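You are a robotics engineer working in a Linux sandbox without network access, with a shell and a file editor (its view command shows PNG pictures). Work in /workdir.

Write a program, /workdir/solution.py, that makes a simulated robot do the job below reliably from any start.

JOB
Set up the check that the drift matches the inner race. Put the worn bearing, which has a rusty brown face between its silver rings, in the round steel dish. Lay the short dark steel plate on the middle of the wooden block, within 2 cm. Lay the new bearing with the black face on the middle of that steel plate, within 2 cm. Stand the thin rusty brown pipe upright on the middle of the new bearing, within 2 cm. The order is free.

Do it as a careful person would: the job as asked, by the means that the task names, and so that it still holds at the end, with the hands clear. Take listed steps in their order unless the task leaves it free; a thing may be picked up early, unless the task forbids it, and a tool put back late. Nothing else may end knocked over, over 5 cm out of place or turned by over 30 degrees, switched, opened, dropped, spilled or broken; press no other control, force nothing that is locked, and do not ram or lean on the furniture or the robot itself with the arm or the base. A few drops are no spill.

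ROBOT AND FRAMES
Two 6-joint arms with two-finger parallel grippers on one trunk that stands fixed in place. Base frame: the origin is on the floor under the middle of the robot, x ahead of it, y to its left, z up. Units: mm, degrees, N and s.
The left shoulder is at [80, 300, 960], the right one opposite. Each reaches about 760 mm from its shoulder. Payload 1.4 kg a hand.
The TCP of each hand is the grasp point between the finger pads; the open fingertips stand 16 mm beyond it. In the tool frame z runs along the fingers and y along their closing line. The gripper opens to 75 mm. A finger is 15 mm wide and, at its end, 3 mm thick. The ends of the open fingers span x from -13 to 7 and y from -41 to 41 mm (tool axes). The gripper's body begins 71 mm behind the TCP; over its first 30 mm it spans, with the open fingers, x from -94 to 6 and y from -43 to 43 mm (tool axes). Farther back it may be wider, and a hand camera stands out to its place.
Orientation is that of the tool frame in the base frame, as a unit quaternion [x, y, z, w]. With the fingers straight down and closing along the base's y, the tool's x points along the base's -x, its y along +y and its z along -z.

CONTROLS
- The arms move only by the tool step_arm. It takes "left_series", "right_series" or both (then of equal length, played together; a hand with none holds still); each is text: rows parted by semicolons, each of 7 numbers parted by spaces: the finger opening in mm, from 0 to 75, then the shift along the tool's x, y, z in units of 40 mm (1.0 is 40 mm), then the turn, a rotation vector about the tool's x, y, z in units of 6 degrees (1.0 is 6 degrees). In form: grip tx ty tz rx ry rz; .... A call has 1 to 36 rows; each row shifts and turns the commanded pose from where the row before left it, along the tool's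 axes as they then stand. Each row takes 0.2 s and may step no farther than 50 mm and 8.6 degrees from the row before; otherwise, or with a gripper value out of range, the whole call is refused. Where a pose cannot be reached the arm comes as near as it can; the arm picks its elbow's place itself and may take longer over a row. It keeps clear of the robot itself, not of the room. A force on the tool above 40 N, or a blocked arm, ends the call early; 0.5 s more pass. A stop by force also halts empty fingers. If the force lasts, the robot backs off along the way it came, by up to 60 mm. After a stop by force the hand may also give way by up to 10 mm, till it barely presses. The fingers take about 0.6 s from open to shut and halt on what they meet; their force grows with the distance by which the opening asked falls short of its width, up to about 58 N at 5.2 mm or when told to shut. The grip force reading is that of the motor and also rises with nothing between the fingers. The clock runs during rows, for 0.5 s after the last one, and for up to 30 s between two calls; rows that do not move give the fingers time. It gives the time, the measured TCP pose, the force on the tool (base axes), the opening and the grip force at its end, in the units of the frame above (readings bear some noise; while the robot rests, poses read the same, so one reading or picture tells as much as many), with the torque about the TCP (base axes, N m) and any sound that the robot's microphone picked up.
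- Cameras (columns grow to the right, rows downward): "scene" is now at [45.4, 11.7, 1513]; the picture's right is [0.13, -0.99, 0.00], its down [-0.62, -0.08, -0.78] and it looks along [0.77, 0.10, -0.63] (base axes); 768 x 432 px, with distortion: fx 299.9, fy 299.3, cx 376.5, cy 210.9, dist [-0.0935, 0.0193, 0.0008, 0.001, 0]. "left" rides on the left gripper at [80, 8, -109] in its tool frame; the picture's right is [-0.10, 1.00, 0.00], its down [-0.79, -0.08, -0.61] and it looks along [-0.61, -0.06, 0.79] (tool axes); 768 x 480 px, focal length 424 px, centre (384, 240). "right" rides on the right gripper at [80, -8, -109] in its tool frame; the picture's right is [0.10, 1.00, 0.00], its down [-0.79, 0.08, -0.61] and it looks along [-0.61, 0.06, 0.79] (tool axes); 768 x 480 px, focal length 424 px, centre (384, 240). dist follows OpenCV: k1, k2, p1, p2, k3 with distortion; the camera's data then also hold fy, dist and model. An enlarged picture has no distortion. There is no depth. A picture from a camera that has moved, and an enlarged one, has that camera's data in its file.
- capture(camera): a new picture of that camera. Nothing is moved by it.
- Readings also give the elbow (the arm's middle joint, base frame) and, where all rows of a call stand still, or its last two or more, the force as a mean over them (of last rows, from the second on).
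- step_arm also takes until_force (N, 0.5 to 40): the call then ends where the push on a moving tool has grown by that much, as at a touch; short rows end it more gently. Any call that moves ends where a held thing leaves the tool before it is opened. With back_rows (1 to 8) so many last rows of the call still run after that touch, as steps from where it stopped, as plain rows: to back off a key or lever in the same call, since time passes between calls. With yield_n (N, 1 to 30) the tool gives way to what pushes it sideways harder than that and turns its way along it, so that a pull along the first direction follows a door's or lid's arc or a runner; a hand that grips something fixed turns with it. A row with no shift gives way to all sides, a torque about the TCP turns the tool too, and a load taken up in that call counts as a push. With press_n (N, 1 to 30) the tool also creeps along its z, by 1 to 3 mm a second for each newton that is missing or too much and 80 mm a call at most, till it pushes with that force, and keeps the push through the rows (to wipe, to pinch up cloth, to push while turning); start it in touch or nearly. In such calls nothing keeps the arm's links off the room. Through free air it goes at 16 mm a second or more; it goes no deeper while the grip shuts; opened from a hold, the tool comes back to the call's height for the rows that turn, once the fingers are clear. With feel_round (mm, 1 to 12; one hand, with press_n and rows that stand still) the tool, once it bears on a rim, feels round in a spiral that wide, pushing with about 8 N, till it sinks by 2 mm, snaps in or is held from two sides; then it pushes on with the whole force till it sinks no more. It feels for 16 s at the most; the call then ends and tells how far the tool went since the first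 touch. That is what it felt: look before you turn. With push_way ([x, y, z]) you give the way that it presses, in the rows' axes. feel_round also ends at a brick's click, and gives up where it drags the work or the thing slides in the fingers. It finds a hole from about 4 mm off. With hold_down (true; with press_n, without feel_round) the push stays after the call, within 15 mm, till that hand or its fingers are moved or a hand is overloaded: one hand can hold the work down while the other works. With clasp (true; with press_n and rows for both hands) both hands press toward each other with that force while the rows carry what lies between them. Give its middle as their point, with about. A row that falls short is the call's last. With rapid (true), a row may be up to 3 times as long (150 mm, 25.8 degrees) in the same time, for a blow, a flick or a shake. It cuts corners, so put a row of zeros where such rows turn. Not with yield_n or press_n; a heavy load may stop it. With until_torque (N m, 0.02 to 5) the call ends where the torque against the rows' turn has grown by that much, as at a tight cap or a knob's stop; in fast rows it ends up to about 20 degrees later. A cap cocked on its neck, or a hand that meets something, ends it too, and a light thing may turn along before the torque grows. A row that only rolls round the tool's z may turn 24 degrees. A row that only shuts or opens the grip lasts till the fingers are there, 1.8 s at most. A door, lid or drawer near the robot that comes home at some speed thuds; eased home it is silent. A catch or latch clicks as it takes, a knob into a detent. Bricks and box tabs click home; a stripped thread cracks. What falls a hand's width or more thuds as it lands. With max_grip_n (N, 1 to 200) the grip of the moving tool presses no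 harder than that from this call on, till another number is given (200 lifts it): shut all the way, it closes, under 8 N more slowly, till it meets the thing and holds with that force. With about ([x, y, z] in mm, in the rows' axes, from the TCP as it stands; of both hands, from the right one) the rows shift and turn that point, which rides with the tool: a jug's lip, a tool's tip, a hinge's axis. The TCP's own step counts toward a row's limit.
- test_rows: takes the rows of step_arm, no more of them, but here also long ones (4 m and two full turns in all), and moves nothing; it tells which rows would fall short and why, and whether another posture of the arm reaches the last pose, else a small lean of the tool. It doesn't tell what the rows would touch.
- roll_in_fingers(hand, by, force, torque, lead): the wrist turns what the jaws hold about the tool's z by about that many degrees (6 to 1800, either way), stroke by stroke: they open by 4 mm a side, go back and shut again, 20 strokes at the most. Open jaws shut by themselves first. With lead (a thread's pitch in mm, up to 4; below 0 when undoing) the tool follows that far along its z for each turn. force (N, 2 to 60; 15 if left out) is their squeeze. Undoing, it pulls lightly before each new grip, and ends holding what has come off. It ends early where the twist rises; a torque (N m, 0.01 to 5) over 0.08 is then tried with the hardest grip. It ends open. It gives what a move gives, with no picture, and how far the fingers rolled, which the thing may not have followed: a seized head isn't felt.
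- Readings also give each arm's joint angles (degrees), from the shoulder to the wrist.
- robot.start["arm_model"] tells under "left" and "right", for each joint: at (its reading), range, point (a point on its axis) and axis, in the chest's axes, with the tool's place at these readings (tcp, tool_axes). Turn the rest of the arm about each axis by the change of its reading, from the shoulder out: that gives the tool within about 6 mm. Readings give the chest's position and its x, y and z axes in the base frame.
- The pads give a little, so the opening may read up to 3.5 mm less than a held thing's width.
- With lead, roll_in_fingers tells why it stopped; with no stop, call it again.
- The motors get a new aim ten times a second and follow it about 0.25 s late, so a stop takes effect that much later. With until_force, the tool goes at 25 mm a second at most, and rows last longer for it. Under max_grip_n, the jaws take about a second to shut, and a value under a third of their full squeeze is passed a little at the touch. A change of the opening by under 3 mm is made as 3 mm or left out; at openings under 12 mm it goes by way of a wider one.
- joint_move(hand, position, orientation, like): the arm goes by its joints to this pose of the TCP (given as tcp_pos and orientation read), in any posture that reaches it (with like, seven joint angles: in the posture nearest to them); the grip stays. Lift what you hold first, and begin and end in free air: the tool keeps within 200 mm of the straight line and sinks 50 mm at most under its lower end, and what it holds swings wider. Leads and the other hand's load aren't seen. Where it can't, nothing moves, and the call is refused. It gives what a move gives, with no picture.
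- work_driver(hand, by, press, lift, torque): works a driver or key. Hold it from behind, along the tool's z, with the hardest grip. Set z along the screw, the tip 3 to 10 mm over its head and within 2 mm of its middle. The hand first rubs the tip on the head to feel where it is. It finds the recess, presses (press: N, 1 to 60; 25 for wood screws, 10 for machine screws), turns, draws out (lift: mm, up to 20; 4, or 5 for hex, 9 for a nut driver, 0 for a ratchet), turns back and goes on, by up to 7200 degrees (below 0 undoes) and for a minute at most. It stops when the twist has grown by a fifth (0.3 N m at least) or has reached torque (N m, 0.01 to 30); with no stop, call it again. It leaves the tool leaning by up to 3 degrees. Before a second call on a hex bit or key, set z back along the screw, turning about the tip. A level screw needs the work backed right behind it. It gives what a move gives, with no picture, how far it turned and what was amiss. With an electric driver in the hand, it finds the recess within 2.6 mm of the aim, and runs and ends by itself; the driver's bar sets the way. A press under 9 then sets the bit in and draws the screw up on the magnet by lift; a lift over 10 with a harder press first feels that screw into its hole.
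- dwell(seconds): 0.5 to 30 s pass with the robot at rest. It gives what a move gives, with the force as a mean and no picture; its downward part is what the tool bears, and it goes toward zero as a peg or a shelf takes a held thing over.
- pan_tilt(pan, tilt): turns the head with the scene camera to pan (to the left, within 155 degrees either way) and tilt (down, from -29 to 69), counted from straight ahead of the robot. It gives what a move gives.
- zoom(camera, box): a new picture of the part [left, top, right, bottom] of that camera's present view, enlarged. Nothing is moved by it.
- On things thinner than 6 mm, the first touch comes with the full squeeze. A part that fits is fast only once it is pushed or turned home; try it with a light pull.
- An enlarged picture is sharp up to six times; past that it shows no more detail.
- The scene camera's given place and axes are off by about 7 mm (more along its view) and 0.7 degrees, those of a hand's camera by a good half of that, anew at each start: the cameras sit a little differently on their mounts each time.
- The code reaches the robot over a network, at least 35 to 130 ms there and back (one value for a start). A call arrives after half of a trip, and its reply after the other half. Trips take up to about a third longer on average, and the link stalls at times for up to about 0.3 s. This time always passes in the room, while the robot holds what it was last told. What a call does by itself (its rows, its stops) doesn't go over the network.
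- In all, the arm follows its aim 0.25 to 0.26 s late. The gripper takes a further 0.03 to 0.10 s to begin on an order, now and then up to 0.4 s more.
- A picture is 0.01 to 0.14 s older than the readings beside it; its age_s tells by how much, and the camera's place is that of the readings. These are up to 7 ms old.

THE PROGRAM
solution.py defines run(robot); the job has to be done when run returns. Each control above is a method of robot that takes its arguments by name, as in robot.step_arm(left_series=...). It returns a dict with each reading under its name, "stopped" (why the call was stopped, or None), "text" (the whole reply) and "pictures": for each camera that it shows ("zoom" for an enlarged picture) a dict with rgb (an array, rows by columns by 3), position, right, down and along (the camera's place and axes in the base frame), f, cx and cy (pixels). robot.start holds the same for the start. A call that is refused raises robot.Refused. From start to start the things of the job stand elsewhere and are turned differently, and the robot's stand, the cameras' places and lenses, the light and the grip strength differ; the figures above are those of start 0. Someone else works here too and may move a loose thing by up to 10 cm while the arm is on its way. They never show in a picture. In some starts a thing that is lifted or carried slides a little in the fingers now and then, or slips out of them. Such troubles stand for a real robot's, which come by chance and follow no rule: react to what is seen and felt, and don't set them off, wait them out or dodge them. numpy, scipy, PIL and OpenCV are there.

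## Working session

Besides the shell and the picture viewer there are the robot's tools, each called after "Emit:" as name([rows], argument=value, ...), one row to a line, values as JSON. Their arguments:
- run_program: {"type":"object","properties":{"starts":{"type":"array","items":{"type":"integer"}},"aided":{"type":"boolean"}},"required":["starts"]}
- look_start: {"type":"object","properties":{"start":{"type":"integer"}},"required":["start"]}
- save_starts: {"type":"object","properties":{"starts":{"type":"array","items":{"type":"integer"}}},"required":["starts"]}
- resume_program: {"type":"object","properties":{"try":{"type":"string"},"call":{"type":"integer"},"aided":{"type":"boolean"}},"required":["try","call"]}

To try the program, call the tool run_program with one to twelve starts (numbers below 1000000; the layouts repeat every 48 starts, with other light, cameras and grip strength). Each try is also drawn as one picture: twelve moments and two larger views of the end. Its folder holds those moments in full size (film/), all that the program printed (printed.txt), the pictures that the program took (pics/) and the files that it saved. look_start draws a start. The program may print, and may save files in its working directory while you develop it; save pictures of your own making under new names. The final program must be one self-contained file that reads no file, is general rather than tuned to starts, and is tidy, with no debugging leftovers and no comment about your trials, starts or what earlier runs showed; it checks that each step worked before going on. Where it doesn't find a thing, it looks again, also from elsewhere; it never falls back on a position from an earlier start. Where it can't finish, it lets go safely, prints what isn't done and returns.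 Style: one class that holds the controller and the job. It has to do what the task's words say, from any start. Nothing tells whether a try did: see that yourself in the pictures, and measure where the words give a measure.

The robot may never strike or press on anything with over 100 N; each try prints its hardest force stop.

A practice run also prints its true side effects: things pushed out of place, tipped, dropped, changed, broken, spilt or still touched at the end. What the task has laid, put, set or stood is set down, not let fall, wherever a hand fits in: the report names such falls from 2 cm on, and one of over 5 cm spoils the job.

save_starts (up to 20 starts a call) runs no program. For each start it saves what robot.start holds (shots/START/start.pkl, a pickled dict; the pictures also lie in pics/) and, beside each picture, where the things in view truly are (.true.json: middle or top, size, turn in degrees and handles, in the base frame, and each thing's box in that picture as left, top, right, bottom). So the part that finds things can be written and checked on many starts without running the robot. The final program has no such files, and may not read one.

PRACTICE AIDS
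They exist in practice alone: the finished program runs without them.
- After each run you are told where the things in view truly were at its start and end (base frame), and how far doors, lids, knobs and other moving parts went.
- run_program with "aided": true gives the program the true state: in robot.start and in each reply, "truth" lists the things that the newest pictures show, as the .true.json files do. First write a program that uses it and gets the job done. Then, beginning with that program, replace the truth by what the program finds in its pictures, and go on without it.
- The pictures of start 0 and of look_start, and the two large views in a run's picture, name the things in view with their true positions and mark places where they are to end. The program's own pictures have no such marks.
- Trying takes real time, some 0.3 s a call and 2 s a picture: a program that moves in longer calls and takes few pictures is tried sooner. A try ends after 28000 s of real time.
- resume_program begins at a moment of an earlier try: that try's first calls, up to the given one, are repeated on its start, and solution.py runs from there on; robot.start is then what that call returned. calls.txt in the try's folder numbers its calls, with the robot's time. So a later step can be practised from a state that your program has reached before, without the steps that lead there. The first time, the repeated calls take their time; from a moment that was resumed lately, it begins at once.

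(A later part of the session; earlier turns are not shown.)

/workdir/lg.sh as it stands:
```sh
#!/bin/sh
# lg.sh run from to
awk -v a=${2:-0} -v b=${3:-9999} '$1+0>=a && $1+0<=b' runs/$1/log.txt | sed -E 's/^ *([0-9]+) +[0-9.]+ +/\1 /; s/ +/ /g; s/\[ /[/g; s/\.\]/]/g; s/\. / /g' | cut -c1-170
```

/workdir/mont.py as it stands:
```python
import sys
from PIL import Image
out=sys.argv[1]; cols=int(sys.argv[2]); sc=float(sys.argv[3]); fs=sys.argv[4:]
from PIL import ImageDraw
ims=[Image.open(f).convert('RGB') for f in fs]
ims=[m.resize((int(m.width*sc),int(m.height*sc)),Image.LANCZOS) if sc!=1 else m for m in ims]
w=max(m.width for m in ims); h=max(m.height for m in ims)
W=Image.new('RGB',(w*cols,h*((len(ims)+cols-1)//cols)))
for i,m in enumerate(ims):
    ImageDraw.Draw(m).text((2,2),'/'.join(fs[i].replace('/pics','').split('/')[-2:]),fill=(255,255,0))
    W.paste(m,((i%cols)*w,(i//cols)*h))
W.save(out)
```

Emit:
run_program(starts=[100,101,102,103,104,105,106,107,108,109,110,111])

```text
start 100: the program ran to its end; ended at 361 s after 195 calls; force stops 0; side effects: none; picture: runs/020_start100/film.png
truly, at the start (base frame, mm): worn bearing middle [612.0, 53.0, 866.0], turned -112.0 degrees; dish top [573.0, 188.0, 874.0], turned -83.0 degrees; short press plate middle [509.0, -39.0, 866.0], turned -90.0 degrees; hardwood block top [589.0, -50.0, 898.0], turned -90.0 degrees; new bearing middle [530.0, 69.0, 866.0], turned -87.0 degrees; steel drift pipe middle [524.0, -226.0, 872.0], turned -85.0 degrees; steel parts dish middle [573.0, 188.0, 881.0], turned -83.0 degrees; new bearing inner race middle [530.0, 69.0, 866.0], turned to 0.0 degrees (shut 0.0, open 360.0); hardwood block middle [589.0, -50.0, 879.0], turned -90.0 degrees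; worn bearing inner race middle [612.0, 53.0, 866.0], turned to 0.0 degrees (shut 0.0, open 360.0); long nut driver middle [748.0, 437.0, 871.0], turned -90.0 degrees
truly, at the end (base frame, mm): worn bearing middle [569.0, 191.0, 880.0], turned -109.0 degrees; dish top [573.0, 188.0, 874.0], turned -83.0 degrees; short press plate middle [587.0, -51.0, 904.0], turned -40.0 degrees; hardwood block top [589.0, -50.0, 898.0], turned -90.0 degrees; new bearing middle [589.0, -54.0, 916.0], turned -109.0 degrees; steel drift pipe middle [591.0, -54.0, 990.0], turned 3.0 degrees; worn bearing inner race middle [569.0, 191.0, 880.0], turned to -0.0 degrees (shut 0.0, open 360.0); steel parts dish middle [573.0, 188.0, 881.0], turned -83.0 degrees; long nut driver middle [748.0, 437.0, 871.0], turned -90.0 degrees; housing screw middle [715.0, -690.0, 864.0], turned -10.0 degrees
truly, parts that move: new bearing inner race turns from 0 (shut) to 360 (open) degrees: 0 at the start, 0 to 0 on the way, -0 at the end; worn bearing inner race turns from 0 (shut) to 360 (open) degrees: 0 at the start, 0 to 0 on the way, -0 at the end; repair kit box lid turns from 0 (shut) to 150 (open) degrees: -0 at the start, -0 to -0 on the way, -0 at the end; front puller jaw turns from -6 (shut) to 28 (open) degrees: -0.3 at the start, -0.3 to -0.3 on the way, -0.3 at the end
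Looking again: the worn isn't seen where it was.

start 101: the program ran to its end; ended at 384 s after 224 calls; force stops 0; side effects: none; picture: runs/020_start101/film.png
truly, at the start (base frame, mm): worn bearing middle [661.0, 78.0, 866.0], turned -149.0 degrees; dish top [617.0, 282.0, 874.0], turned 51.0 degrees; short press plate middle [534.0, -187.0, 866.0], turned -90.0 degrees; hardwood block top [620.0, -41.0, 898.0], turned -90.0 degrees; new bearing middle [583.0, 95.0, 866.0], turned 106.0 degrees; steel drift pipe middle [524.0, -276.0, 872.0], turned -85.0 degrees; steel parts dish middle [617.0, 282.0, 881.0], turned 51.0 degrees; new bearing inner race middle [583.0, 95.0, 866.0], turned to 0.0 degrees (shut 0.0, open 360.0); hardwood block middle [620.0, -41.0, 879.0], turned -90.0 degrees; worn bearing inner race middle [661.0, 78.0, 866.0], turned to 0.0 degrees (shut 0.0, open 360.0); long nut driver middle [748.0, 387.0, 871.0], turned -90.0 degrees
truly, at the end (base frame, mm): worn bearing middle [620.0, 284.0, 880.0], turned -130.0 degrees; dish top [617.0, 282.0, 874.0], turned 51.0 degrees; short press plate middle [623.0, -39.0, 904.0], turned -147.0 degrees; hardwood block top [620.0, -41.0, 898.0], turned -90.0 degrees; new bearing middle [621.0, -41.0, 916.0], turned 100.0 degrees; steel drift pipe middle [623.0, -39.0, 990.0], turned 40.0 degrees; worn bearing inner race middle [620.0, 284.0, 880.0], turned to -0.0 degrees (shut 0.0, open 360.0); steel parts dish middle [617.0, 282.0, 881.0], turned 51.0 degrees; long nut driver middle [748.0, 387.0, 871.0], turned -90.0 degrees
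truly, parts that move: new bearing inner race turns from 0 (shut) to 360 (open) degrees: 0 at the start, 0 to 0 on the way, -0 at the end; worn bearing inner race turns from 0 (shut) to 360 (open) degrees: 0 at the start, 0 to 0 on the way, -0 at the end; repair kit box lid turns from 0 (shut) to 150 (open) degrees: -0 at the start, -0 to -0 on the way, -0 at the end; shaft seal box lid turns from 0 (shut) to 150 (open) degrees: -0 at the start, -0 to -0 on the way, -0 at the end; front puller jaw turns from -6 (shut) to 28 (open) degrees: -0.3 at the start, -0.3 to -0.3 on the way, -0.3 at the end; upper puller jaw turns from -6 (shut) to 28 (open) degrees: 21 at the start, 21 to 21 on the way, 21 at the end; puller spindle slides from -60 (shut) to 2 (open) mm: 0 at the start, 0 to 0 on the way, 0 at the end
Looking again: the left arm was stopped: stopped in row 1 (left hand): the held thing left the tool; the commanded pose is now the measured one.
Looking again: the right arm was stopped: stopped in row 3 (right hand): the held thing left the tool; the commanded pose is now the measured one.

start 102: the program ran to its end; ended at 619 s after 352 calls; force stops 0; side effects: none; picture: runs/020_start102/film.png
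truly, at the start (base frame, mm): worn bearing middle [699.0, 203.0, 866.0], turned 59.0 degrees; short press plate middle [544.0, -1.0, 866.0], turned -90.0 degrees; hardwood block top [670.0, 75.0, 898.0], turned -90.0 degrees; new bearing middle [622.0, 215.0, 866.0], turned 4.0 degrees; steel drift pipe middle [574.0, -176.0, 872.0], turned -85.0 degrees; new bearing inner race middle [622.0, 215.0, 866.0], turned to 0.0 degrees (shut 0.0, open 360.0); steel parts dish middle [639.0, 399.0, 881.0], turned -77.0 degrees; worn bearing inner race middle [699.0, 203.0, 866.0], turned to 0.0 degrees (shut 0.0, open 360.0); hardwood block middle [670.0, 75.0, 879.0], turned -90.0 degrees
truly, at the end (base frame, mm): worn bearing middle [647.0, 393.0, 880.0], turned 78.0 degrees; dish top [639.0, 399.0, 874.0], turned -77.0 degrees; short press plate middle [670.0, 74.0, 904.0], turned -21.0 degrees; hardwood block top [670.0, 75.0, 898.0], turned -90.0 degrees; new bearing middle [676.0, 73.0, 916.0], turned -6.0 degrees; steel drift pipe middle [673.0, 73.0, 990.0], turned 17.0 degrees; steel parts dish middle [639.0, 399.0, 881.0], turned -77.0 degrees; worn bearing inner race middle [647.0, 393.0, 880.0], turned to 0.0 degrees (shut 0.0, open 360.0)
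truly, parts that move: new bearing inner race turns from 0 (shut) to 360 (open) degrees: 0 at the start, -21.5 to 0.4 on the way, -21.1 at the end; worn bearing inner race turns from 0 (shut) to 360 (open) degrees: 0 at the start, 0 to 0 on the way, 0 at the end; shaft seal box lid turns from 0 (shut) to 150 (open) degrees: -0 at the start, -0 to -0 on the way, -0 at the end; repair kit box lid turns from 0 (shut) to 150 (open) degrees: -0 at the start, -0 to -0 on the way, -0 at the end; front puller jaw turns from -6 (shut) to 28 (open) degrees: -0.3 at the start, -0.3 to -0.3 on the way, -0.3 at the end
Looking again: the right hand has no way to go on with the pipe.
Looking again: the right hand has no way to go on with the pipe.
Looking again: the right hand has no way to go on with the pipe.

start 103: the program ran to its end; ended at 384 s after 220 calls; force stops 0; side effects: none; picture: runs/020_start103/film.png
truly, at the start (base frame, mm): worn bearing middle [669.0, -44.0, 866.0], turned -79.0 degrees; dish top [604.0, 131.0, 874.0], turned 49.0 degrees; short press plate middle [516.0, -105.0, 866.0], turned -90.0 degrees; hardwood block top [620.0, -150.0, 898.0], turned -90.0 degrees; new bearing middle [598.0, -54.0, 866.0], turned 169.0 degrees; steel drift pipe middle [524.0, -276.0, 872.0], turned -85.0 degrees; steel parts dish middle [604.0, 131.0, 881.0], turned 49.0 degrees; hardwood block middle [620.0, -150.0, 879.0], turned -90.0 degrees; new bearing inner race middle [598.0, -54.0, 866.0], turned to 0.0 degrees (shut 0.0, open 360.0); long nut driver middle [748.0, 387.0, 871.0], turned -90.0 degrees; worn bearing inner race middle [669.0, -44.0, 866.0], turned to 0.0 degrees (shut 0.0, open 360.0)
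truly, at the end (base frame, mm): worn bearing middle [599.0, 127.0, 880.0], turned -49.0 degrees; dish top [604.0, 131.0, 874.0], turned 49.0 degrees; short press plate middle [620.0, -151.0, 904.0], turned -160.0 degrees; hardwood block top [620.0, -150.0, 898.0], turned -90.0 degrees; new bearing middle [618.0, -153.0, 916.0], turned 160.0 degrees; steel drift pipe middle [618.0, -155.0, 990.0], turned 27.0 degrees; long nut driver middle [748.0, 387.0, 871.0], turned -90.0 degrees
truly, parts that move: new bearing inner race turns from 0 (shut) to 360 (open) degrees: 0 at the start, 0 to 0.2 on the way, 0.2 at the end; worn bearing inner race turns from 0 (shut) to 360 (open) degrees: 0 at the start, 0 to 0 on the way, 0 at the end; repair kit box lid turns from 0 (shut) to 150 (open) degrees: -0 at the start, -0 to -0 on the way, -0 at the end; shaft seal box lid turns from 0 (shut) to 150 (open) degrees: -0 at the start, -0 to -0 on the way, -0 at the end; front puller jaw turns from -6 (shut) to 28 (open) degrees: -0.3 at the start, -0.3 to -0.3 on the way, -0.3 at the end; puller spindle slides from -60 (shut) to 2 (open) mm: 0 at the start, 0 to 0 on the way, 0 at the end
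Looking again: the right arm was stopped: stopped in row 11 (right hand): the held thing left the tool; the commanded pose is now the measured one.

start 104: the program ran to its end; ended at 379 s after 231 calls; force stops 0; side effects: none; picture: runs/020_start104/film.png
truly, at the start (base frame, mm): worn bearing middle [624.0, 56.0, 866.0], turned -19.0 degrees; dish top [590.0, 218.0, 874.0], turned -1.0 degrees; short press plate middle [536.0, -189.0, 866.0], turned -90.0 degrees; hardwood block top [620.0, -84.0, 898.0], turned -90.0 degrees; new bearing middle [558.0, 49.0, 866.0], turned -94.0 degrees; steel drift pipe middle [524.0, -326.0, 872.0], turned -85.0 degrees; steel parts dish middle [590.0, 218.0, 881.0], turned -1.0 degrees; new bearing inner race middle [558.0, 49.0, 866.0], turned to 0.0 degrees (shut 0.0, open 360.0); hardwood block middle [620.0, -84.0, 879.0], turned -90.0 degrees; worn bearing inner race middle [624.0, 56.0, 866.0], turned to 0.0 degrees (shut 0.0, open 360.0); long nut driver middle [748.0, 337.0, 871.0], turned -90.0 degrees
truly, at the end (base frame, mm): worn bearing middle [597.0, 220.0, 880.0], turned -11.0 degrees; dish top [590.0, 218.0, 874.0], turned -1.0 degrees; short press plate middle [619.0, -84.0, 904.0], turned -149.0 degrees; hardwood block top [620.0, -84.0, 898.0], turned -90.0 degrees; new bearing middle [621.0, -86.0, 916.0], turned -117.0 degrees; steel drift pipe middle [623.0, -83.0, 990.0], turned 21.0 degrees; steel parts dish middle [590.0, 218.0, 881.0], turned -1.0 degrees; worn bearing inner race middle [597.0, 220.0, 880.0], turned to -0.0 degrees (shut 0.0, open 360.0); long nut driver middle [748.0, 337.0, 871.0], turned -90.0 degrees
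truly, parts that move: new bearing inner race turns from 0 (shut) to 360 (open) degrees: 0 at the start, 0 to 1.9 on the way, 1.9 at the end; worn bearing inner race turns from 0 (shut) to 360 (open) degrees: 0 at the start, 0 to 0 on the way, -0 at the end; repair kit box lid turns from 0 (shut) to 150 (open) degrees: -0 at the start, -0 to -0 on the way, -0 at the end; front puller jaw turns from -6 (shut) to 28 (open) degrees: -0.3 at the start, -0.3 to -0.3 on the way, -0.3 at the end; puller spindle slides from -60 (shut) to 2 (open) mm: 0 at the start, 0 to 0 on the way, 0 at the end
Looking again: the right arm was stopped: stopped in row 6 (right hand): the held thing left the tool; the commanded pose is now the measured one.

start 105: the program ran to its end; ended at 347 s after 204 calls; force stops 0; side effects: none; picture: runs/020_start105/film.png
truly, at the start (base frame, mm): worn bearing middle [631.0, 3.0, 866.0], turned -151.0 degrees; dish top [600.0, 220.0, 874.0], turned 92.0 degrees; short press plate middle [496.0, -104.0, 866.0], turned -90.0 degrees; hardwood block top [620.0, -119.0, 898.0], turned -90.0 degrees; new bearing middle [559.0, -20.0, 866.0], turned -36.0 degrees; steel drift pipe middle [524.0, -226.0, 872.0], turned -85.0 degrees; steel parts dish middle [600.0, 220.0, 881.0], turned 92.0 degrees; hardwood block middle [620.0, -119.0, 879.0], turned -90.0 degrees; new bearing inner race middle [559.0, -20.0, 866.0], turned to 0.0 degrees (shut 0.0, open 360.0); worn bearing inner race middle [631.0, 3.0, 866.0], turned to 0.0 degrees (shut 0.0, open 360.0); long nut driver middle [748.0, 437.0, 871.0], turned -90.0 degrees
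truly, at the end (base frame, mm): worn bearing middle [609.0, 220.0, 880.0], turned -131.0 degrees; dish top [600.0, 220.0, 874.0], turned 92.0 degrees; short press plate middle [623.0, -119.0, 904.0], turned -159.0 degrees; hardwood block top [620.0, -119.0, 898.0], turned -90.0 degrees; new bearing middle [624.0, -120.0, 916.0], turned -45.0 degrees; steel drift pipe middle [624.0, -117.0, 990.0], turned 12.0 degrees; steel parts dish middle [600.0, 220.0, 881.0], turned 92.0 degrees; worn bearing inner race middle [609.0, 220.0, 880.0], turned to 0.0 degrees (shut 0.0, open 360.0); long nut driver middle [748.0, 437.0, 871.0], turned -90.0 degrees; housing screw middle [715.0, -690.0, 864.0], turned -10.0 degrees
truly, parts that move: new bearing inner race turns from 0 (shut) to 360 (open) degrees: 0 at the start, -18.7 to 0 on the way, -18.1 at the end; worn bearing inner race turns from 0 (shut) to 360 (open) degrees: 0 at the start, 0 to 0 on the way, 0 at the end; front puller jaw turns from -6 (shut) to 28 (open) degrees: -0.3 at the start, -0.3 to -0.3 on the way, -0.3 at the end

start 106: the program ran to its end; ended at 394 s after 218 calls; force stops 0; side effects: drift pipe was dropped, not set down; picture: runs/020_start106/film.png
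truly, at the start (base frame, mm): worn bearing middle [650.0, -16.0, 866.0], turned -90.0 degrees; dish top [583.0, 217.0, 874.0], turned -32.0 degrees; short press plate middle [502.0, -86.0, 866.0], turned -90.0 degrees; hardwood block top [620.0, -136.0, 898.0], turned -90.0 degrees; new bearing middle [585.0, -33.0, 866.0], turned 98.0 degrees; steel drift pipe middle [524.0, -226.0, 872.0], turned -85.0 degrees; steel parts dish middle [583.0, 217.0, 881.0], turned -32.0 degrees; hardwood block middle [620.0, -136.0, 879.0], turned -90.0 degrees; new bearing inner race middle [585.0, -33.0, 866.0], turned to 0.0 degrees (shut 0.0, open 360.0); worn bearing inner race middle [650.0, -16.0, 866.0], turned to 0.0 degrees (shut 0.0, open 360.0); long nut driver middle [748.0, 437.0, 871.0], turned -90.0 degrees
truly, at the end (base frame, mm): worn bearing middle [585.0, 217.0, 880.0], turned -74.0 degrees; dish top [583.0, 217.0, 874.0], turned -32.0 degrees; short press plate middle [621.0, -136.0, 904.0], turned -159.0 degrees; hardwood block top [620.0, -136.0, 898.0], turned -90.0 degrees; new bearing middle [621.0, -138.0, 916.0], turned 108.0 degrees; steel drift pipe middle [704.0, -107.0, 902.0], turned -139.0 degrees; worn bearing inner race middle [585.0, 217.0, 880.0], turned to 0.0 degrees (shut 0.0, open 360.0); steel parts dish middle [583.0, 217.0, 881.0], turned -32.0 degrees; long nut driver middle [748.0, 437.0, 871.0], turned -90.0 degrees; housing screw middle [715.0, -690.0, 864.0], turned -10.0 degrees
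truly, parts that move: new bearing inner race turns from 0 (shut) to 360 (open) degrees: 0 at the start, -3.1 to 0 on the way, -3.1 at the end; worn bearing inner race turns from 0 (shut) to 360 (open) degrees: 0 at the start, 0 to 0 on the way, 0 at the end; shaft seal box lid turns from 0 (shut) to 150 (open) degrees: -0 at the start, -0 to -0 on the way, -0 at the end; repair kit box lid turns from 0 (shut) to 150 (open) degrees: -0 at the start, -0 to -0 on the way, -0 at the end
Looking again: the left arm was stopped: stopped in row 10 (left hand): the held thing left the tool; the commanded pose is now the measured one.
Not done: the pipe isn't seen in its place on the new.

start 107: the program ran to its end; ended at 336 s after 196 calls; force stops 0; side effects: none; picture: runs/020_start107/film.png
truly, at the start (base frame, mm): worn bearing middle [628.0, 162.0, 866.0], turned 3.0 degrees; short press plate middle [529.0, -30.0, 866.0], turned -90.0 degrees; hardwood block top [620.0, 40.0, 898.0], turned -90.0 degrees; new bearing middle [554.0, 153.0, 866.0], turned 39.0 degrees; steel drift pipe middle [524.0, -176.0, 872.0], turned -85.0 degrees; steel parts dish middle [577.0, 387.0, 881.0], turned -92.0 degrees; new bearing inner race middle [554.0, 153.0, 866.0], turned to 0.0 degrees (shut 0.0, open 360.0); worn bearing inner race middle [628.0, 162.0, 866.0], turned to 0.0 degrees (shut 0.0, open 360.0); hardwood block middle [620.0, 40.0, 879.0], turned -90.0 degrees
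truly, at the end (base frame, mm): worn bearing middle [582.0, 387.0, 880.0], turned 23.0 degrees; dish top [577.0, 387.0, 874.0], turned -92.0 degrees; short press plate middle [623.0, 41.0, 904.0], turned -22.0 degrees; hardwood block top [620.0, 40.0, 898.0], turned -90.0 degrees; new bearing middle [622.0, 40.0, 916.0], turned 29.0 degrees; steel drift pipe middle [623.0, 38.0, 990.0], turned -16.0 degrees; steel parts dish middle [577.0, 387.0, 881.0], turned -92.0 degrees; worn bearing inner race middle [582.0, 387.0, 880.0], turned to 0.0 degrees (shut 0.0, open 360.0); housing screw middle [715.0, -640.0, 864.0], turned -10.0 degrees; long nut driver middle [748.0, 487.0, 871.0], turned -90.0 degrees; housing screw middle [723.0, -675.0, 864.0], turned -1.0 degrees; housing screw middle [715.0, -710.0, 864.0], turned 8.0 degrees
truly, parts that move: new bearing inner race turns from 0 (shut) to 360 (open) degrees: 0 at the start, -0.2 to 0 on the way, -0.2 at the end; worn bearing inner race turns from 0 (shut) to 360 (open) degrees: 0 at the start, 0 to 0 on the way, 0 at the end; repair kit box lid turns from 0 (shut) to 150 (open) degrees: -0 at the start, -0 to -0 on the way, -0 at the end; front puller jaw turns from -6 (shut) to 28 (open) degrees: -0.3 at the start, -0.3 to -0.3 on the way, -0.3 at the end; bearing box lid turns from 0 (shut) to 150 (open) degrees: -0 at the start, -0 to -0 on the way, -0 at the end

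start 108: the program ran to its end; ended at 367 s after 205 calls; force stops 0; side effects: none; picture: runs/020_start108/film.png
truly, at the start (base frame, mm): worn bearing middle [650.0, 93.0, 866.0], turned -90.0 degrees; dish top [584.0, 294.0, 874.0], turned -179.0 degrees; short press plate middle [534.0, -41.0, 866.0], turned -90.0 degrees; hardwood block top [620.0, -27.0, 898.0], turned -90.0 degrees; new bearing middle [565.0, 110.0, 866.0], turned -4.0 degrees; steel drift pipe middle [524.0, -226.0, 872.0], turned -85.0 degrees; steel parts dish middle [584.0, 294.0, 881.0], turned -179.0 degrees; new bearing inner race middle [565.0, 110.0, 866.0], turned to 0.0 degrees (shut 0.0, open 360.0); worn bearing inner race middle [650.0, 93.0, 866.0], turned to 0.0 degrees (shut 0.0, open 360.0); hardwood block middle [620.0, -27.0, 879.0], turned -90.0 degrees; long nut driver middle [748.0, 437.0, 871.0], turned -90.0 degrees
truly, at the end (base frame, mm): worn bearing middle [581.0, 290.0, 880.0], turned -66.0 degrees; dish top [584.0, 294.0, 874.0], turned -179.0 degrees; short press plate middle [625.0, -23.0, 904.0], turned -147.0 degrees; hardwood block top [620.0, -27.0, 898.0], turned -90.0 degrees; new bearing middle [627.0, -27.0, 916.0], turned -14.0 degrees; steel drift pipe middle [626.0, -29.0, 990.0], turned -12.0 degrees; worn bearing inner race middle [581.0, 290.0, 880.0], turned to 0.0 degrees (shut 0.0, open 360.0); steel parts dish middle [584.0, 294.0, 881.0], turned -179.0 degrees; long nut driver middle [748.0, 437.0, 871.0], turned -90.0 degrees; housing screw middle [715.0, -690.0, 864.0], turned -10.0 degrees
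truly, parts that move: new bearing inner race turns from 0 (shut) to 360 (open) degrees: 0 at the start, -0.1 to 0.1 on the way, -0.1 at the end; worn bearing inner race turns from 0 (shut) to 360 (open) degrees: 0 at the start, 0 to 0 on the way, 0 at the end; repair kit box lid turns from 0 (shut) to 150 (open) degrees: -0 at the start, -0 to -0 on the way, -0 at the end; bearing box lid turns from 0 (shut) to 150 (open) degrees: -0 at the start, -0 to -0 on the way, -0 at the end
Looking again: the worn isn't seen where it was.

start 109: the program ran to its end; ended at 391 s after 224 calls; force stops 0; side effects: none; picture: runs/020_start109/film.png
truly, at the start (base frame, mm): worn bearing middle [637.0, -7.0, 866.0], turned -74.0 degrees; dish top [570.0, 143.0, 874.0], turned 0.0 degrees; short press plate middle [512.0, -134.0, 866.0], turned -90.0 degrees; hardwood block top [620.0, -144.0, 898.0], turned -90.0 degrees; new bearing middle [553.0, -3.0, 866.0], turned 83.0 degrees; steel drift pipe middle [524.0, -276.0, 872.0], turned -85.0 degrees; steel parts dish middle [570.0, 143.0, 881.0], turned 0.0 degrees; hardwood block middle [620.0, -144.0, 879.0], turned -90.0 degrees; new bearing inner race middle [553.0, -3.0, 866.0], turned to 0.0 degrees (shut 0.0, open 360.0); long nut driver middle [748.0, 387.0, 871.0], turned -90.0 degrees; worn bearing inner race middle [637.0, -7.0, 866.0], turned to 0.0 degrees (shut 0.0, open 360.0)
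truly, at the end (base frame, mm): worn bearing middle [566.0, 141.0, 880.0], turned -58.0 degrees; dish top [570.0, 143.0, 874.0], turned 0.0 degrees; short press plate middle [622.0, -144.0, 904.0], turned -159.0 degrees; hardwood block top [620.0, -144.0, 898.0], turned -90.0 degrees; new bearing middle [622.0, -146.0, 916.0], turned 63.0 degrees; steel drift pipe middle [623.0, -146.0, 990.0], turned 61.0 degrees; long nut driver middle [748.0, 387.0, 871.0], turned -90.0 degrees; worn bearing inner race middle [566.0, 141.0, 880.0], turned to 0.0 degrees (shut 0.0, open 360.0); steel parts dish middle [570.0, 143.0, 881.0], turned 0.0 degrees
truly, parts that move: new bearing inner race turns from 0 (shut) to 360 (open) degrees: 0 at the start, 0 to 0 on the way, -0 at the end; worn bearing inner race turns from 0 (shut) to 360 (open) degrees: 0 at the start, 0 to 0 on the way, 0 at the end; shaft seal box lid turns from 0 (shut) to 150 (open) degrees: -0 at the start, -0 to -0 on the way, -0 at the end; repair kit box lid turns from 0 (shut) to 150 (open) degrees: -0 at the start, -0 to -0 on the way, -0 at the end; front puller jaw turns from -6 (shut) to 28 (open) degrees: -0.3 at the start, -0.3 to -0.3 on the way, -0.3 at the end; puller spindle slides from -60 (shut) to 2 (open) mm: 0 at the start, 0 to 0 on the way, 0 at the end; upper puller jaw turns from -6 (shut) to 28 (open) degrees: 21 at the start, 21 to 21 on the way, 21 at the end
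Looking again: the left arm was stopped: stopped in row 7 (left hand): the held thing left the tool; the commanded pose is now the measured one.
Looking again: the pipe isn't seen where it was.

start 110: the program ran to its end; ended at 312 s after 178 calls; force stops 0; side effects: none; picture: runs/020_start110/film.png
truly, at the start (base frame, mm): worn bearing middle [657.0, 39.0, 866.0], turned -16.0 degrees; dish top [614.0, 216.0, 874.0], turned -95.0 degrees; short press plate middle [502.0, -97.0, 866.0], turned -90.0 degrees; hardwood block top [620.0, -95.0, 898.0], turned -90.0 degrees; new bearing middle [566.0, 38.0, 866.0], turned 166.0 degrees; steel drift pipe middle [524.0, -226.0, 872.0], turned -85.0 degrees; steel parts dish middle [614.0, 216.0, 881.0], turned -95.0 degrees; hardwood block middle [620.0, -95.0, 879.0], turned -90.0 degrees; new bearing inner race middle [566.0, 38.0, 866.0], turned to 0.0 degrees (shut 0.0, open 360.0); worn bearing inner race middle [657.0, 39.0, 866.0], turned to 0.0 degrees (shut 0.0, open 360.0); long nut driver middle [748.0, 437.0, 871.0], turned -90.0 degrees
truly, at the end (base frame, mm): worn bearing middle [617.0, 218.0, 880.0], turned -2.0 degrees; dish top [614.0, 216.0, 874.0], turned -95.0 degrees; short press plate middle [620.0, -95.0, 904.0], turned -159.0 degrees; hardwood block top [620.0, -95.0, 898.0], turned -90.0 degrees; new bearing middle [623.0, -95.0, 916.0], turned 156.0 degrees; steel drift pipe middle [623.0, -95.0, 990.0], turned -12.0 degrees; worn bearing inner race middle [617.0, 218.0, 880.0], turned to 0.0 degrees (shut 0.0, open 360.0); steel parts dish middle [614.0, 216.0, 881.0], turned -95.0 degrees; long nut driver middle [748.0, 437.0, 871.0], turned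 -90.0 degrees; housing screw middle [715.0, -690.0, 864.0], turned -10.0 degrees
truly, parts that move: new bearing inner race turns from 0 (shut) to 360 (open) degrees: 0 at the start, 0 to 0.1 on the way, 0.1 at the end; worn bearing inner race turns from 0 (shut) to 360 (open) degrees: 0 at the start, 0 to 0 on the way, 0 at the end; repair kit box lid turns from 0 (shut) to 150 (open) degrees: -0 at the start, -0 to -0 on the way, -0 at the end; shaft seal box lid turns from 0 (shut) to 150 (open) degrees: -0 at the start, -0 to -0 on the way, -0 at the end

start 111: the program ran to its end; ended at 422 s after 235 calls; force stops 0; side effects: none; picture: runs/020_start111/film.png
truly, at the start (base frame, mm): worn bearing middle [699.0, 10.0, 866.0], turned 38.0 degrees; dish top [653.0, 251.0, 874.0], turned -96.0 degrees; short press plate middle [551.0, -74.0, 866.0], turned -90.0 degrees; hardwood block top [644.0, -100.0, 898.0], turned -90.0 degrees; new bearing middle [609.0, 3.0, 866.0], turned -23.0 degrees; steel drift pipe middle [574.0, -276.0, 872.0], turned -85.0 degrees; steel parts dish middle [653.0, 251.0, 881.0], turned -96.0 degrees; hardwood block middle [644.0, -100.0, 879.0], turned -90.0 degrees; new bearing inner race middle [609.0, 3.0, 866.0], turned to 0.0 degrees (shut 0.0, open 360.0); long nut driver middle [798.0, 387.0, 871.0], turned -90.0 degrees; worn bearing inner race middle [699.0, 10.0, 866.0], turned to 0.0 degrees (shut 0.0, open 360.0)
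truly, at the end (base frame, mm): worn bearing middle [652.0, 255.0, 880.0], turned 57.0 degrees; dish top [653.0, 251.0, 874.0], turned -96.0 degrees; short press plate middle [651.0, -99.0, 904.0], turned -164.0 degrees; hardwood block top [644.0, -100.0, 898.0], turned -90.0 degrees; new bearing middle [651.0, -99.0, 916.0], turned -2.0 degrees; steel drift pipe middle [648.0, -102.0, 990.0], turned -8.0 degrees; worn bearing inner race middle [652.0, 255.0, 880.0], turned to 0.9 degrees (shut 0.0, open 360.0); steel parts dish middle [653.0, 251.0, 881.0], turned -96.0 degrees
truly, parts that move: new bearing inner race turns from 0 (shut) to 360 (open) degrees: 0 at the start, 0 to 0 on the way, 0 at the end; worn bearing inner race turns from 0 (shut) to 360 (open) degrees: 0 at the start, 0 to 0.9 on the way, 0.9 at the end; repair kit box lid turns from 0 (shut) to 150 (open) degrees: -0 at the start, -0 to -0 on the way, -0 at the end; front puller jaw turns from -6 (shut) to 28 (open) degrees: -0.3 at the start, -0.3 to -0.3 on the way, -0.3 at the end
```

```bash
cd /workdir && ./lg.sh 020_start106 175 220 | sed -E 's/survey edge.*pipe/survey pipe/' | cut -c1-150; echo; for s in 100 101 102 103 104 105 107 108 109 110 111; do echo "== $s"; grep -E "stands|PRINT" runs/020_start$s/log.txt | sed -E 's/^ *([0-9]+) +[0-9.]+ +/\1 /; s/ +/ /g; s/\[ /[/g; s/Looking again: //; s/was stopped: stopped//' | cut -c1-90; done
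```

```text
181 touch asked 11 gone 0.4 above 7.7 thing [548.4 -173.4 880.9] z [4.3 29.7] Fz 8.1
182 touch asked 11 gone 1.3 above 6.4 thing [548.6 -173.4 879.6] z [4 30.4] Fz 9.6
182 closing err [0.5 0.5 0.4] [1.9 0.7 -0.1] F [-2.7, -1.9, 9.6] q [-1 46 75 53 56 89]
187 hold pipe 0.55 step [-1.1 0.8 6 0.5 -0.1 -0.4] at [-27.3 0.8 -3 ] gap 23.8 
189 hold pipe 0.55 step [-1.1 -0.3 2.8 -1 2.4 -0.4] at [-28.2 0.4 -1.4] gap 23.8 
189 located block 0.60 tw [1.5 2.3 -1.4] sh [11.1 1 -5 ] q [13 16 93 27 82 -4]
193 hold pipe 0.64 step [-0.7 0.2 1.8 0.2 0.1 -0.2] at [-28.5 0.7 -0.7] gap 23.8 
193 located new 0.61 tw [1.8 0.5 -0.8] sh [10.6 -0.8 -11.5] q [15 27 92 -3 84 0]
195 hover err [-1.3 -0.4 13.5] [0.7 -1.6 -0.1] F [-5.2, -1.3, -3.9] q [15 27 89 1 84 -1]
196 touch asked 16 gone 13.4 above 0.1 thing [639 -131.5 989.6] z [-0.3 0 ] Fz -3.7
197 hold pipe 0.59 step [0.4 0.1 1 0.1 1.6 -0.2] at [-27.8 0.7 -0.6] gap 23.8 
197 located new 0.49 tw [0.8 1.5 -0.6] sh [13.9 -0.2 -11.3] q [15 29 89 1 84 -1]
197 stands foot [1.5 -0.3 -0.2] tilt [1.5 0.2] q [15 29 89 1 84 -1] 
198 released thing [646.6 -130.5 995.4] z [0.1 -0.3 57.3] F [-2.8, -1.4, -1.9]
206 survey pipe 0.29 MISSING
208 located worn 0.59 tw [-2 0.8 3.9] sh [0.9 -1.2 14 ] q [-7 2 74 74 91 3]
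210 located block 0.54 tw [0.4 3.1 2.7] sh [19.7 20.5 8.9] q [27 24 49 78 88 3]
213 located block 0.61 tw [1.1 2.3 -1 ] sh [7.1 4 0.9] q [-10 2 74 73 89 0]
215 located block 0.65 tw [0.6 1.9 -1.1] sh [12.3 -3.6 1.3] q [28 21 50 78 88 1]
218 survey pipe 0.40 [759 -135 873]
218 PRINT Not done: the pipe isn't seen in its place on the new.
218 end real 777

== 100
23 PRINT the worn isn't seen where it was.
186 stands foot [2. 0.6 -1. ] tilt [2.2 1.3] q [23 29 90 0 82 -6] 
== 101
34 PRINT the left arm  in row 1 (left hand): the held thing left the tool; the commanded p
57 PRINT the right arm  in row 3 (right hand): the held thing left the tool; the commanded
215 stands foot [2.3 1.8 -0.6] tilt [-0.3 0.4] q [24 37 76 6 84 -4] 
== 102
188 stands foot [1.7 3.3 16.3] tilt [-3.7 -2.7] q [32 63 40 4 91 0] 
195 PRINT the right hand has no way to go on with the pipe.
240 PRINT the right hand has no way to go on with the pipe.
276 PRINT the right hand has no way to go on with the pipe.
324 stands foot [7. 2.2 13.2] tilt [-2.2 -1.6] q [32 60 44 2 91 1] 
332 stands foot [0.7 1.5 8. ] tilt [-0.5 -0.2] q [32 58 47 3 91 0] 
343 stands foot [-0.9 1.3 1. ] tilt [-0.2 -0.6] q [32 59 45 4 91 1] 
== 103
134 PRINT the right arm  in row 11 (right hand): the held thing left the tool; the command
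201 stands foot [-1.4 1.1 -0.4] tilt [4.8 1.3] q [14 32 80 14 87 -2] 
211 stands foot [-1.1 -2. 0.8] tilt [-1.4 -0.7] q [14 29 89 4 87 -2] 
== 104
102 PRINT the right arm  in row 6 (right hand): the held thing left the tool; the commande
201 stands foot [1.6 0.8 13.2] tilt [-1.8 -0.5] q [22 30 87 -3 93 3] 
212 stands foot [6.1 1.9 -0.8] tilt [-0.1 -1.6] q [21 31 88 -4 91 3] 
222 stands foot [2.4 2.8 0.8] tilt [0.5 0.9] q [22 32 85 0 92 1] 
== 105
184 stands foot [12.2 3.2 -0.9] tilt [-1.9 -0.3] q [18 32 87 -1 89 -2] 
195 stands foot [-1.5 2.2 -0. ] tilt [-0.3 -0.7] q [18 32 85 4 89 -1] 
== 107
175 stands foot [1.3 3.7 9. ] tilt [-1.7 -0.6] q [32 43 69 3 92 2] 
187 stands foot [2.4 0.7 -0.7] tilt [-0.9 0.4] q [32 44 67 4 91 1] 
== 108
24 PRINT the worn isn't seen where it was.
196 stands foot [-1.1 -1.8 -0.5] tilt [-1. 0.3] q [27 38 74 7 96 3] 
== 109
35 PRINT the left arm  in row 7 (left hand): the held thing left the tool; the commanded p
174 PRINT the pipe isn't seen where it was.
215 stands foot [1.2 -0.5 0.2] tilt [0.5 -0.1] q [15 31 84 8 86 -5] 
== 110
169 stands foot [-0.8 -0.9 0.9] tilt [-0.8 0.2] q [21 32 82 5 91 -1] 
== 111
200 stands foot [2.9 1.8 5.5] tilt [-4.9 -0.8] q [20 35 78 3 92 2] 
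214 stands foot [0.3 -2.2 3. ] tilt [-0.3 -0. ] q [19 36 74 9 91 2] 
```

```bash
cd /workdir && R=runs/020_start106; sed -n '194,206p' $R/calls.txt | tr '\n' ';'; ls $R $R/film | tr '\n' ' ' | sed 's/d0[0-9a-z_]*.jpg//g'; python3 mont.py v/a.jpg 2 0.8 $R/d193_loc_new.jpg $R/d197_loc_new.jpg $R/d206_survey0.jpg $R/d215_loc_block.jpg; for s in 104 105 107 111; do echo "== $s"; ./lg.sh 020_start$s 165 225 | grep -B6 stands | grep -E "hover|touch|stands" | cut -c1-120 | tail -12; done
```

```text
194 343.7 s step_arm;195 344.5 s step_arm;196 346.3 s step_arm;197 346.4 s capture;198 348.0 s step_arm;199 349.2 s step_arm;200 352.4 s step_arm;201 354.8 s step_arm;202 360.1 s step_arm;203 360.2 s zoom;204 360.3 s zoom;205 364.7 s zoom;206 364.8 s zoom;runs/020_start106: calls.txt                          d105_survey0.jpg d105_survey1.jpg d107_loc_worn.jpg d110_loc_worn.jpg d122_hold_worn.jpg d124_hold_worn.jpg d124_loc_dish.jpg d138_survey0.jpg d138_survey1.jpg d140_loc_pipe.jpg d144_loc_pipe.jpg d154_hold_pipe.jpg d167_survey0.jpg d167_survey1.jpg d169_loc_pipe.jpg d173_loc_pipe.jpg d187_hold_pipe.jpg d189_hold_pipe.jpg d189_loc_block.jpg d193_hold_pipe.jpg d193_loc_new.jpg d197_hold_pipe.jpg d197_loc_new.jpg d206_survey0.jpg d206_survey1.jpg d208_loc_worn.jpg d210_loc_block.jpg d213_loc_block.jpg d215_loc_block.jpg d218_survey0.jpg d218_survey1.jpg d218_survey2.jpg d218_survey3.jpg film film.png log.txt pics printed.txt solution.py  runs/020_start106/film: 00_0s.png 01_17s.png 02_43s.png 03_64s.png 04_97s.png 05_117s.png 06_152s.png 07_179s.png 08_227s.png 09_268s.png 10_336s.png 11_394s.png == 104
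198 hover err [-0.3 -0.3 12.8] [0.5 -1.3 0 ] F [0.0, -1.2, -4.4] q [22 30 88 -3 93 3]
199 touch asked 16 gone 0.1 above 12.7 thing [611.9 -89.9 1002.5] z [-1.1 -0.4] Fz -1.9
200 touch asked 7 gone 1.6 above 11.1 thing [613.1 -90 1000.9] z [-1.2 -0.4] Fz -2.6
201 stands foot [1.6 0.8 13.2] tilt [-1.8 -0.5] q [22 30 87 -3 93 3] 
210 hover err [1 -0 14.3] [0.1 -1.2 -0 ] F [-0.6, 1.4, 0.0] q [21 30 88 -3 91 2]
211 touch asked 17 gone 15.4 above -1.1 thing [615.1 -89.3 988.4] z [-0 -0] Fz -0.2
212 stands foot [6.1 1.9 -0.8] tilt [-0.1 -1.6] q [21 31 88 -4 91 3] 
220 hover err [-0.2 -0.2 13.6] [0.5 -1.3 -0.1] F [-2.5, -1.8, -4.0] q [22 31 85 0 92 1]
221 touch asked 17 gone 12.8 above 0.8 thing [614.2 -89.6 990.3] z [-0.2 -0 ] Fz -1.9
222 stands foot [2.4 2.8 0.8] tilt [0.5 0.9] q [22 32 85 0 92 1] 
== 105
180 hover err [0.1 -0.7 11.4] [0.5 -1.2 0.1] F [-5.3, -1.8, -2.8] q [17 30 88 -1 88 -2]
181 touch asked 14 gone 8.3 above 3.1 thing [608.2 -115.8 992.7] z [-0.5 0 ] Fz -2.1
182 touch asked 6 gone 1.1 above 2.0 thing [610.6 -115.3 991.7] z [-0.8 -0 ] Fz -3.0
183 touch asked 5 gone -1.0 above 3.0 thing [611.2 -115.1 992.8] z [-1.1 -0.1] Fz 0.6
184 stands foot [12.2 3.2 -0.9] tilt [-1.9 -0.3] q [18 32 87 -1 89 -2] 
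193 hover err [-1.1 1.1 9.9] [0.4 -1.1 0.1] F [-7.1, -1.5, -3.7] q [18 30 86 3 89 -1]
194 touch asked 13 gone 10.4 above -0.5 thing [608.3 -113.8 989 ] z [0.1 -0 ] Fz -2.1
195 stands foot [-1.5 2.2 -0 ] tilt [-0.3 -0.7] q [18 32 85 4 89 -1] 
== 107
172 hover err [0.2 -0.6 12 ] [0.3 -0.5 -0.2] F [4.0, 2.3, -2.6] q [32 43 68 4 92 2]
173 touch asked 15 gone 0.5 above 11.5 thing [616 29.9 1001.2] z [-0.6 -0.5] Fz -2.4
174 touch asked 8 gone 2.6 above 8.9 thing [616.9 28.7 998.5] z [-0.5 -0.3] Fz -1.9
175 stands foot [1.3 3.7 9 ] tilt [-1.7 -0.6] q [32 43 69 3 92 2] 
184 hover err [-0.1 -0.7 12.6] [0.5 -1 -0 ] F [-5.8, -4.5, -2.7] q [31 43 68 5 91 1]
185 touch asked 16 gone 9.7 above 2.9 thing [617.3 27.9 992.5] z [-0.4 -0 ] Fz -1.5
186 touch asked 6 gone 3.3 above -0.4 thing [617.7 28.6 989.2] z [-0.2 0 ] Fz -1.3
187 stands foot [2.4 0.7 -0.7] tilt [-0.9 0.4] q [32 44 67 4 91 1] 
== 111
197 hover err [-2.4 1.2 10.6] [0.4 -0.9 -0.1] F [0.8, 0.2, -4.6] q [20 34 78 3 92 2]
198 touch asked 14 gone -1.7 above 12.3 thing [669.3 -123.7 1002 ] z [-1 -0.3] Fz -0.2
199 touch asked 8 gone 5.9 above 6.4 thing [670.4 -124.5 996 ] z [-0.5 -0.1] Fz -2.9
200 stands foot [2.9 1.8 5.5] tilt [-4.9 -0.8] q [20 35 78 3 92 2] 
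210 hover err [-0.4 -1.4 6.7] [0 -0.6 -0.1] F [-1.3, -1.2, -3.5] q [19 36 74 10 91 2]
211 touch asked 10 gone 1.0 above 5.7 thing [670.7 -124.5 995.3] z [-0.7 0 ] Fz -0.4
212 touch asked 9 gone 0.9 above 4.8 thing [670.7 -124.8 994.5] z [-0.7 0.1] Fz -2.5
213 touch asked 6 gone 2.5 above 2.3 thing [671.1 -125.5 991.9] z [-0.5 0.1] Fz -1.0
214 stands foot [0.3 -2.2 3 ] tilt [-0.3 -0 ] q [19 36 74 9 91 2] 
```

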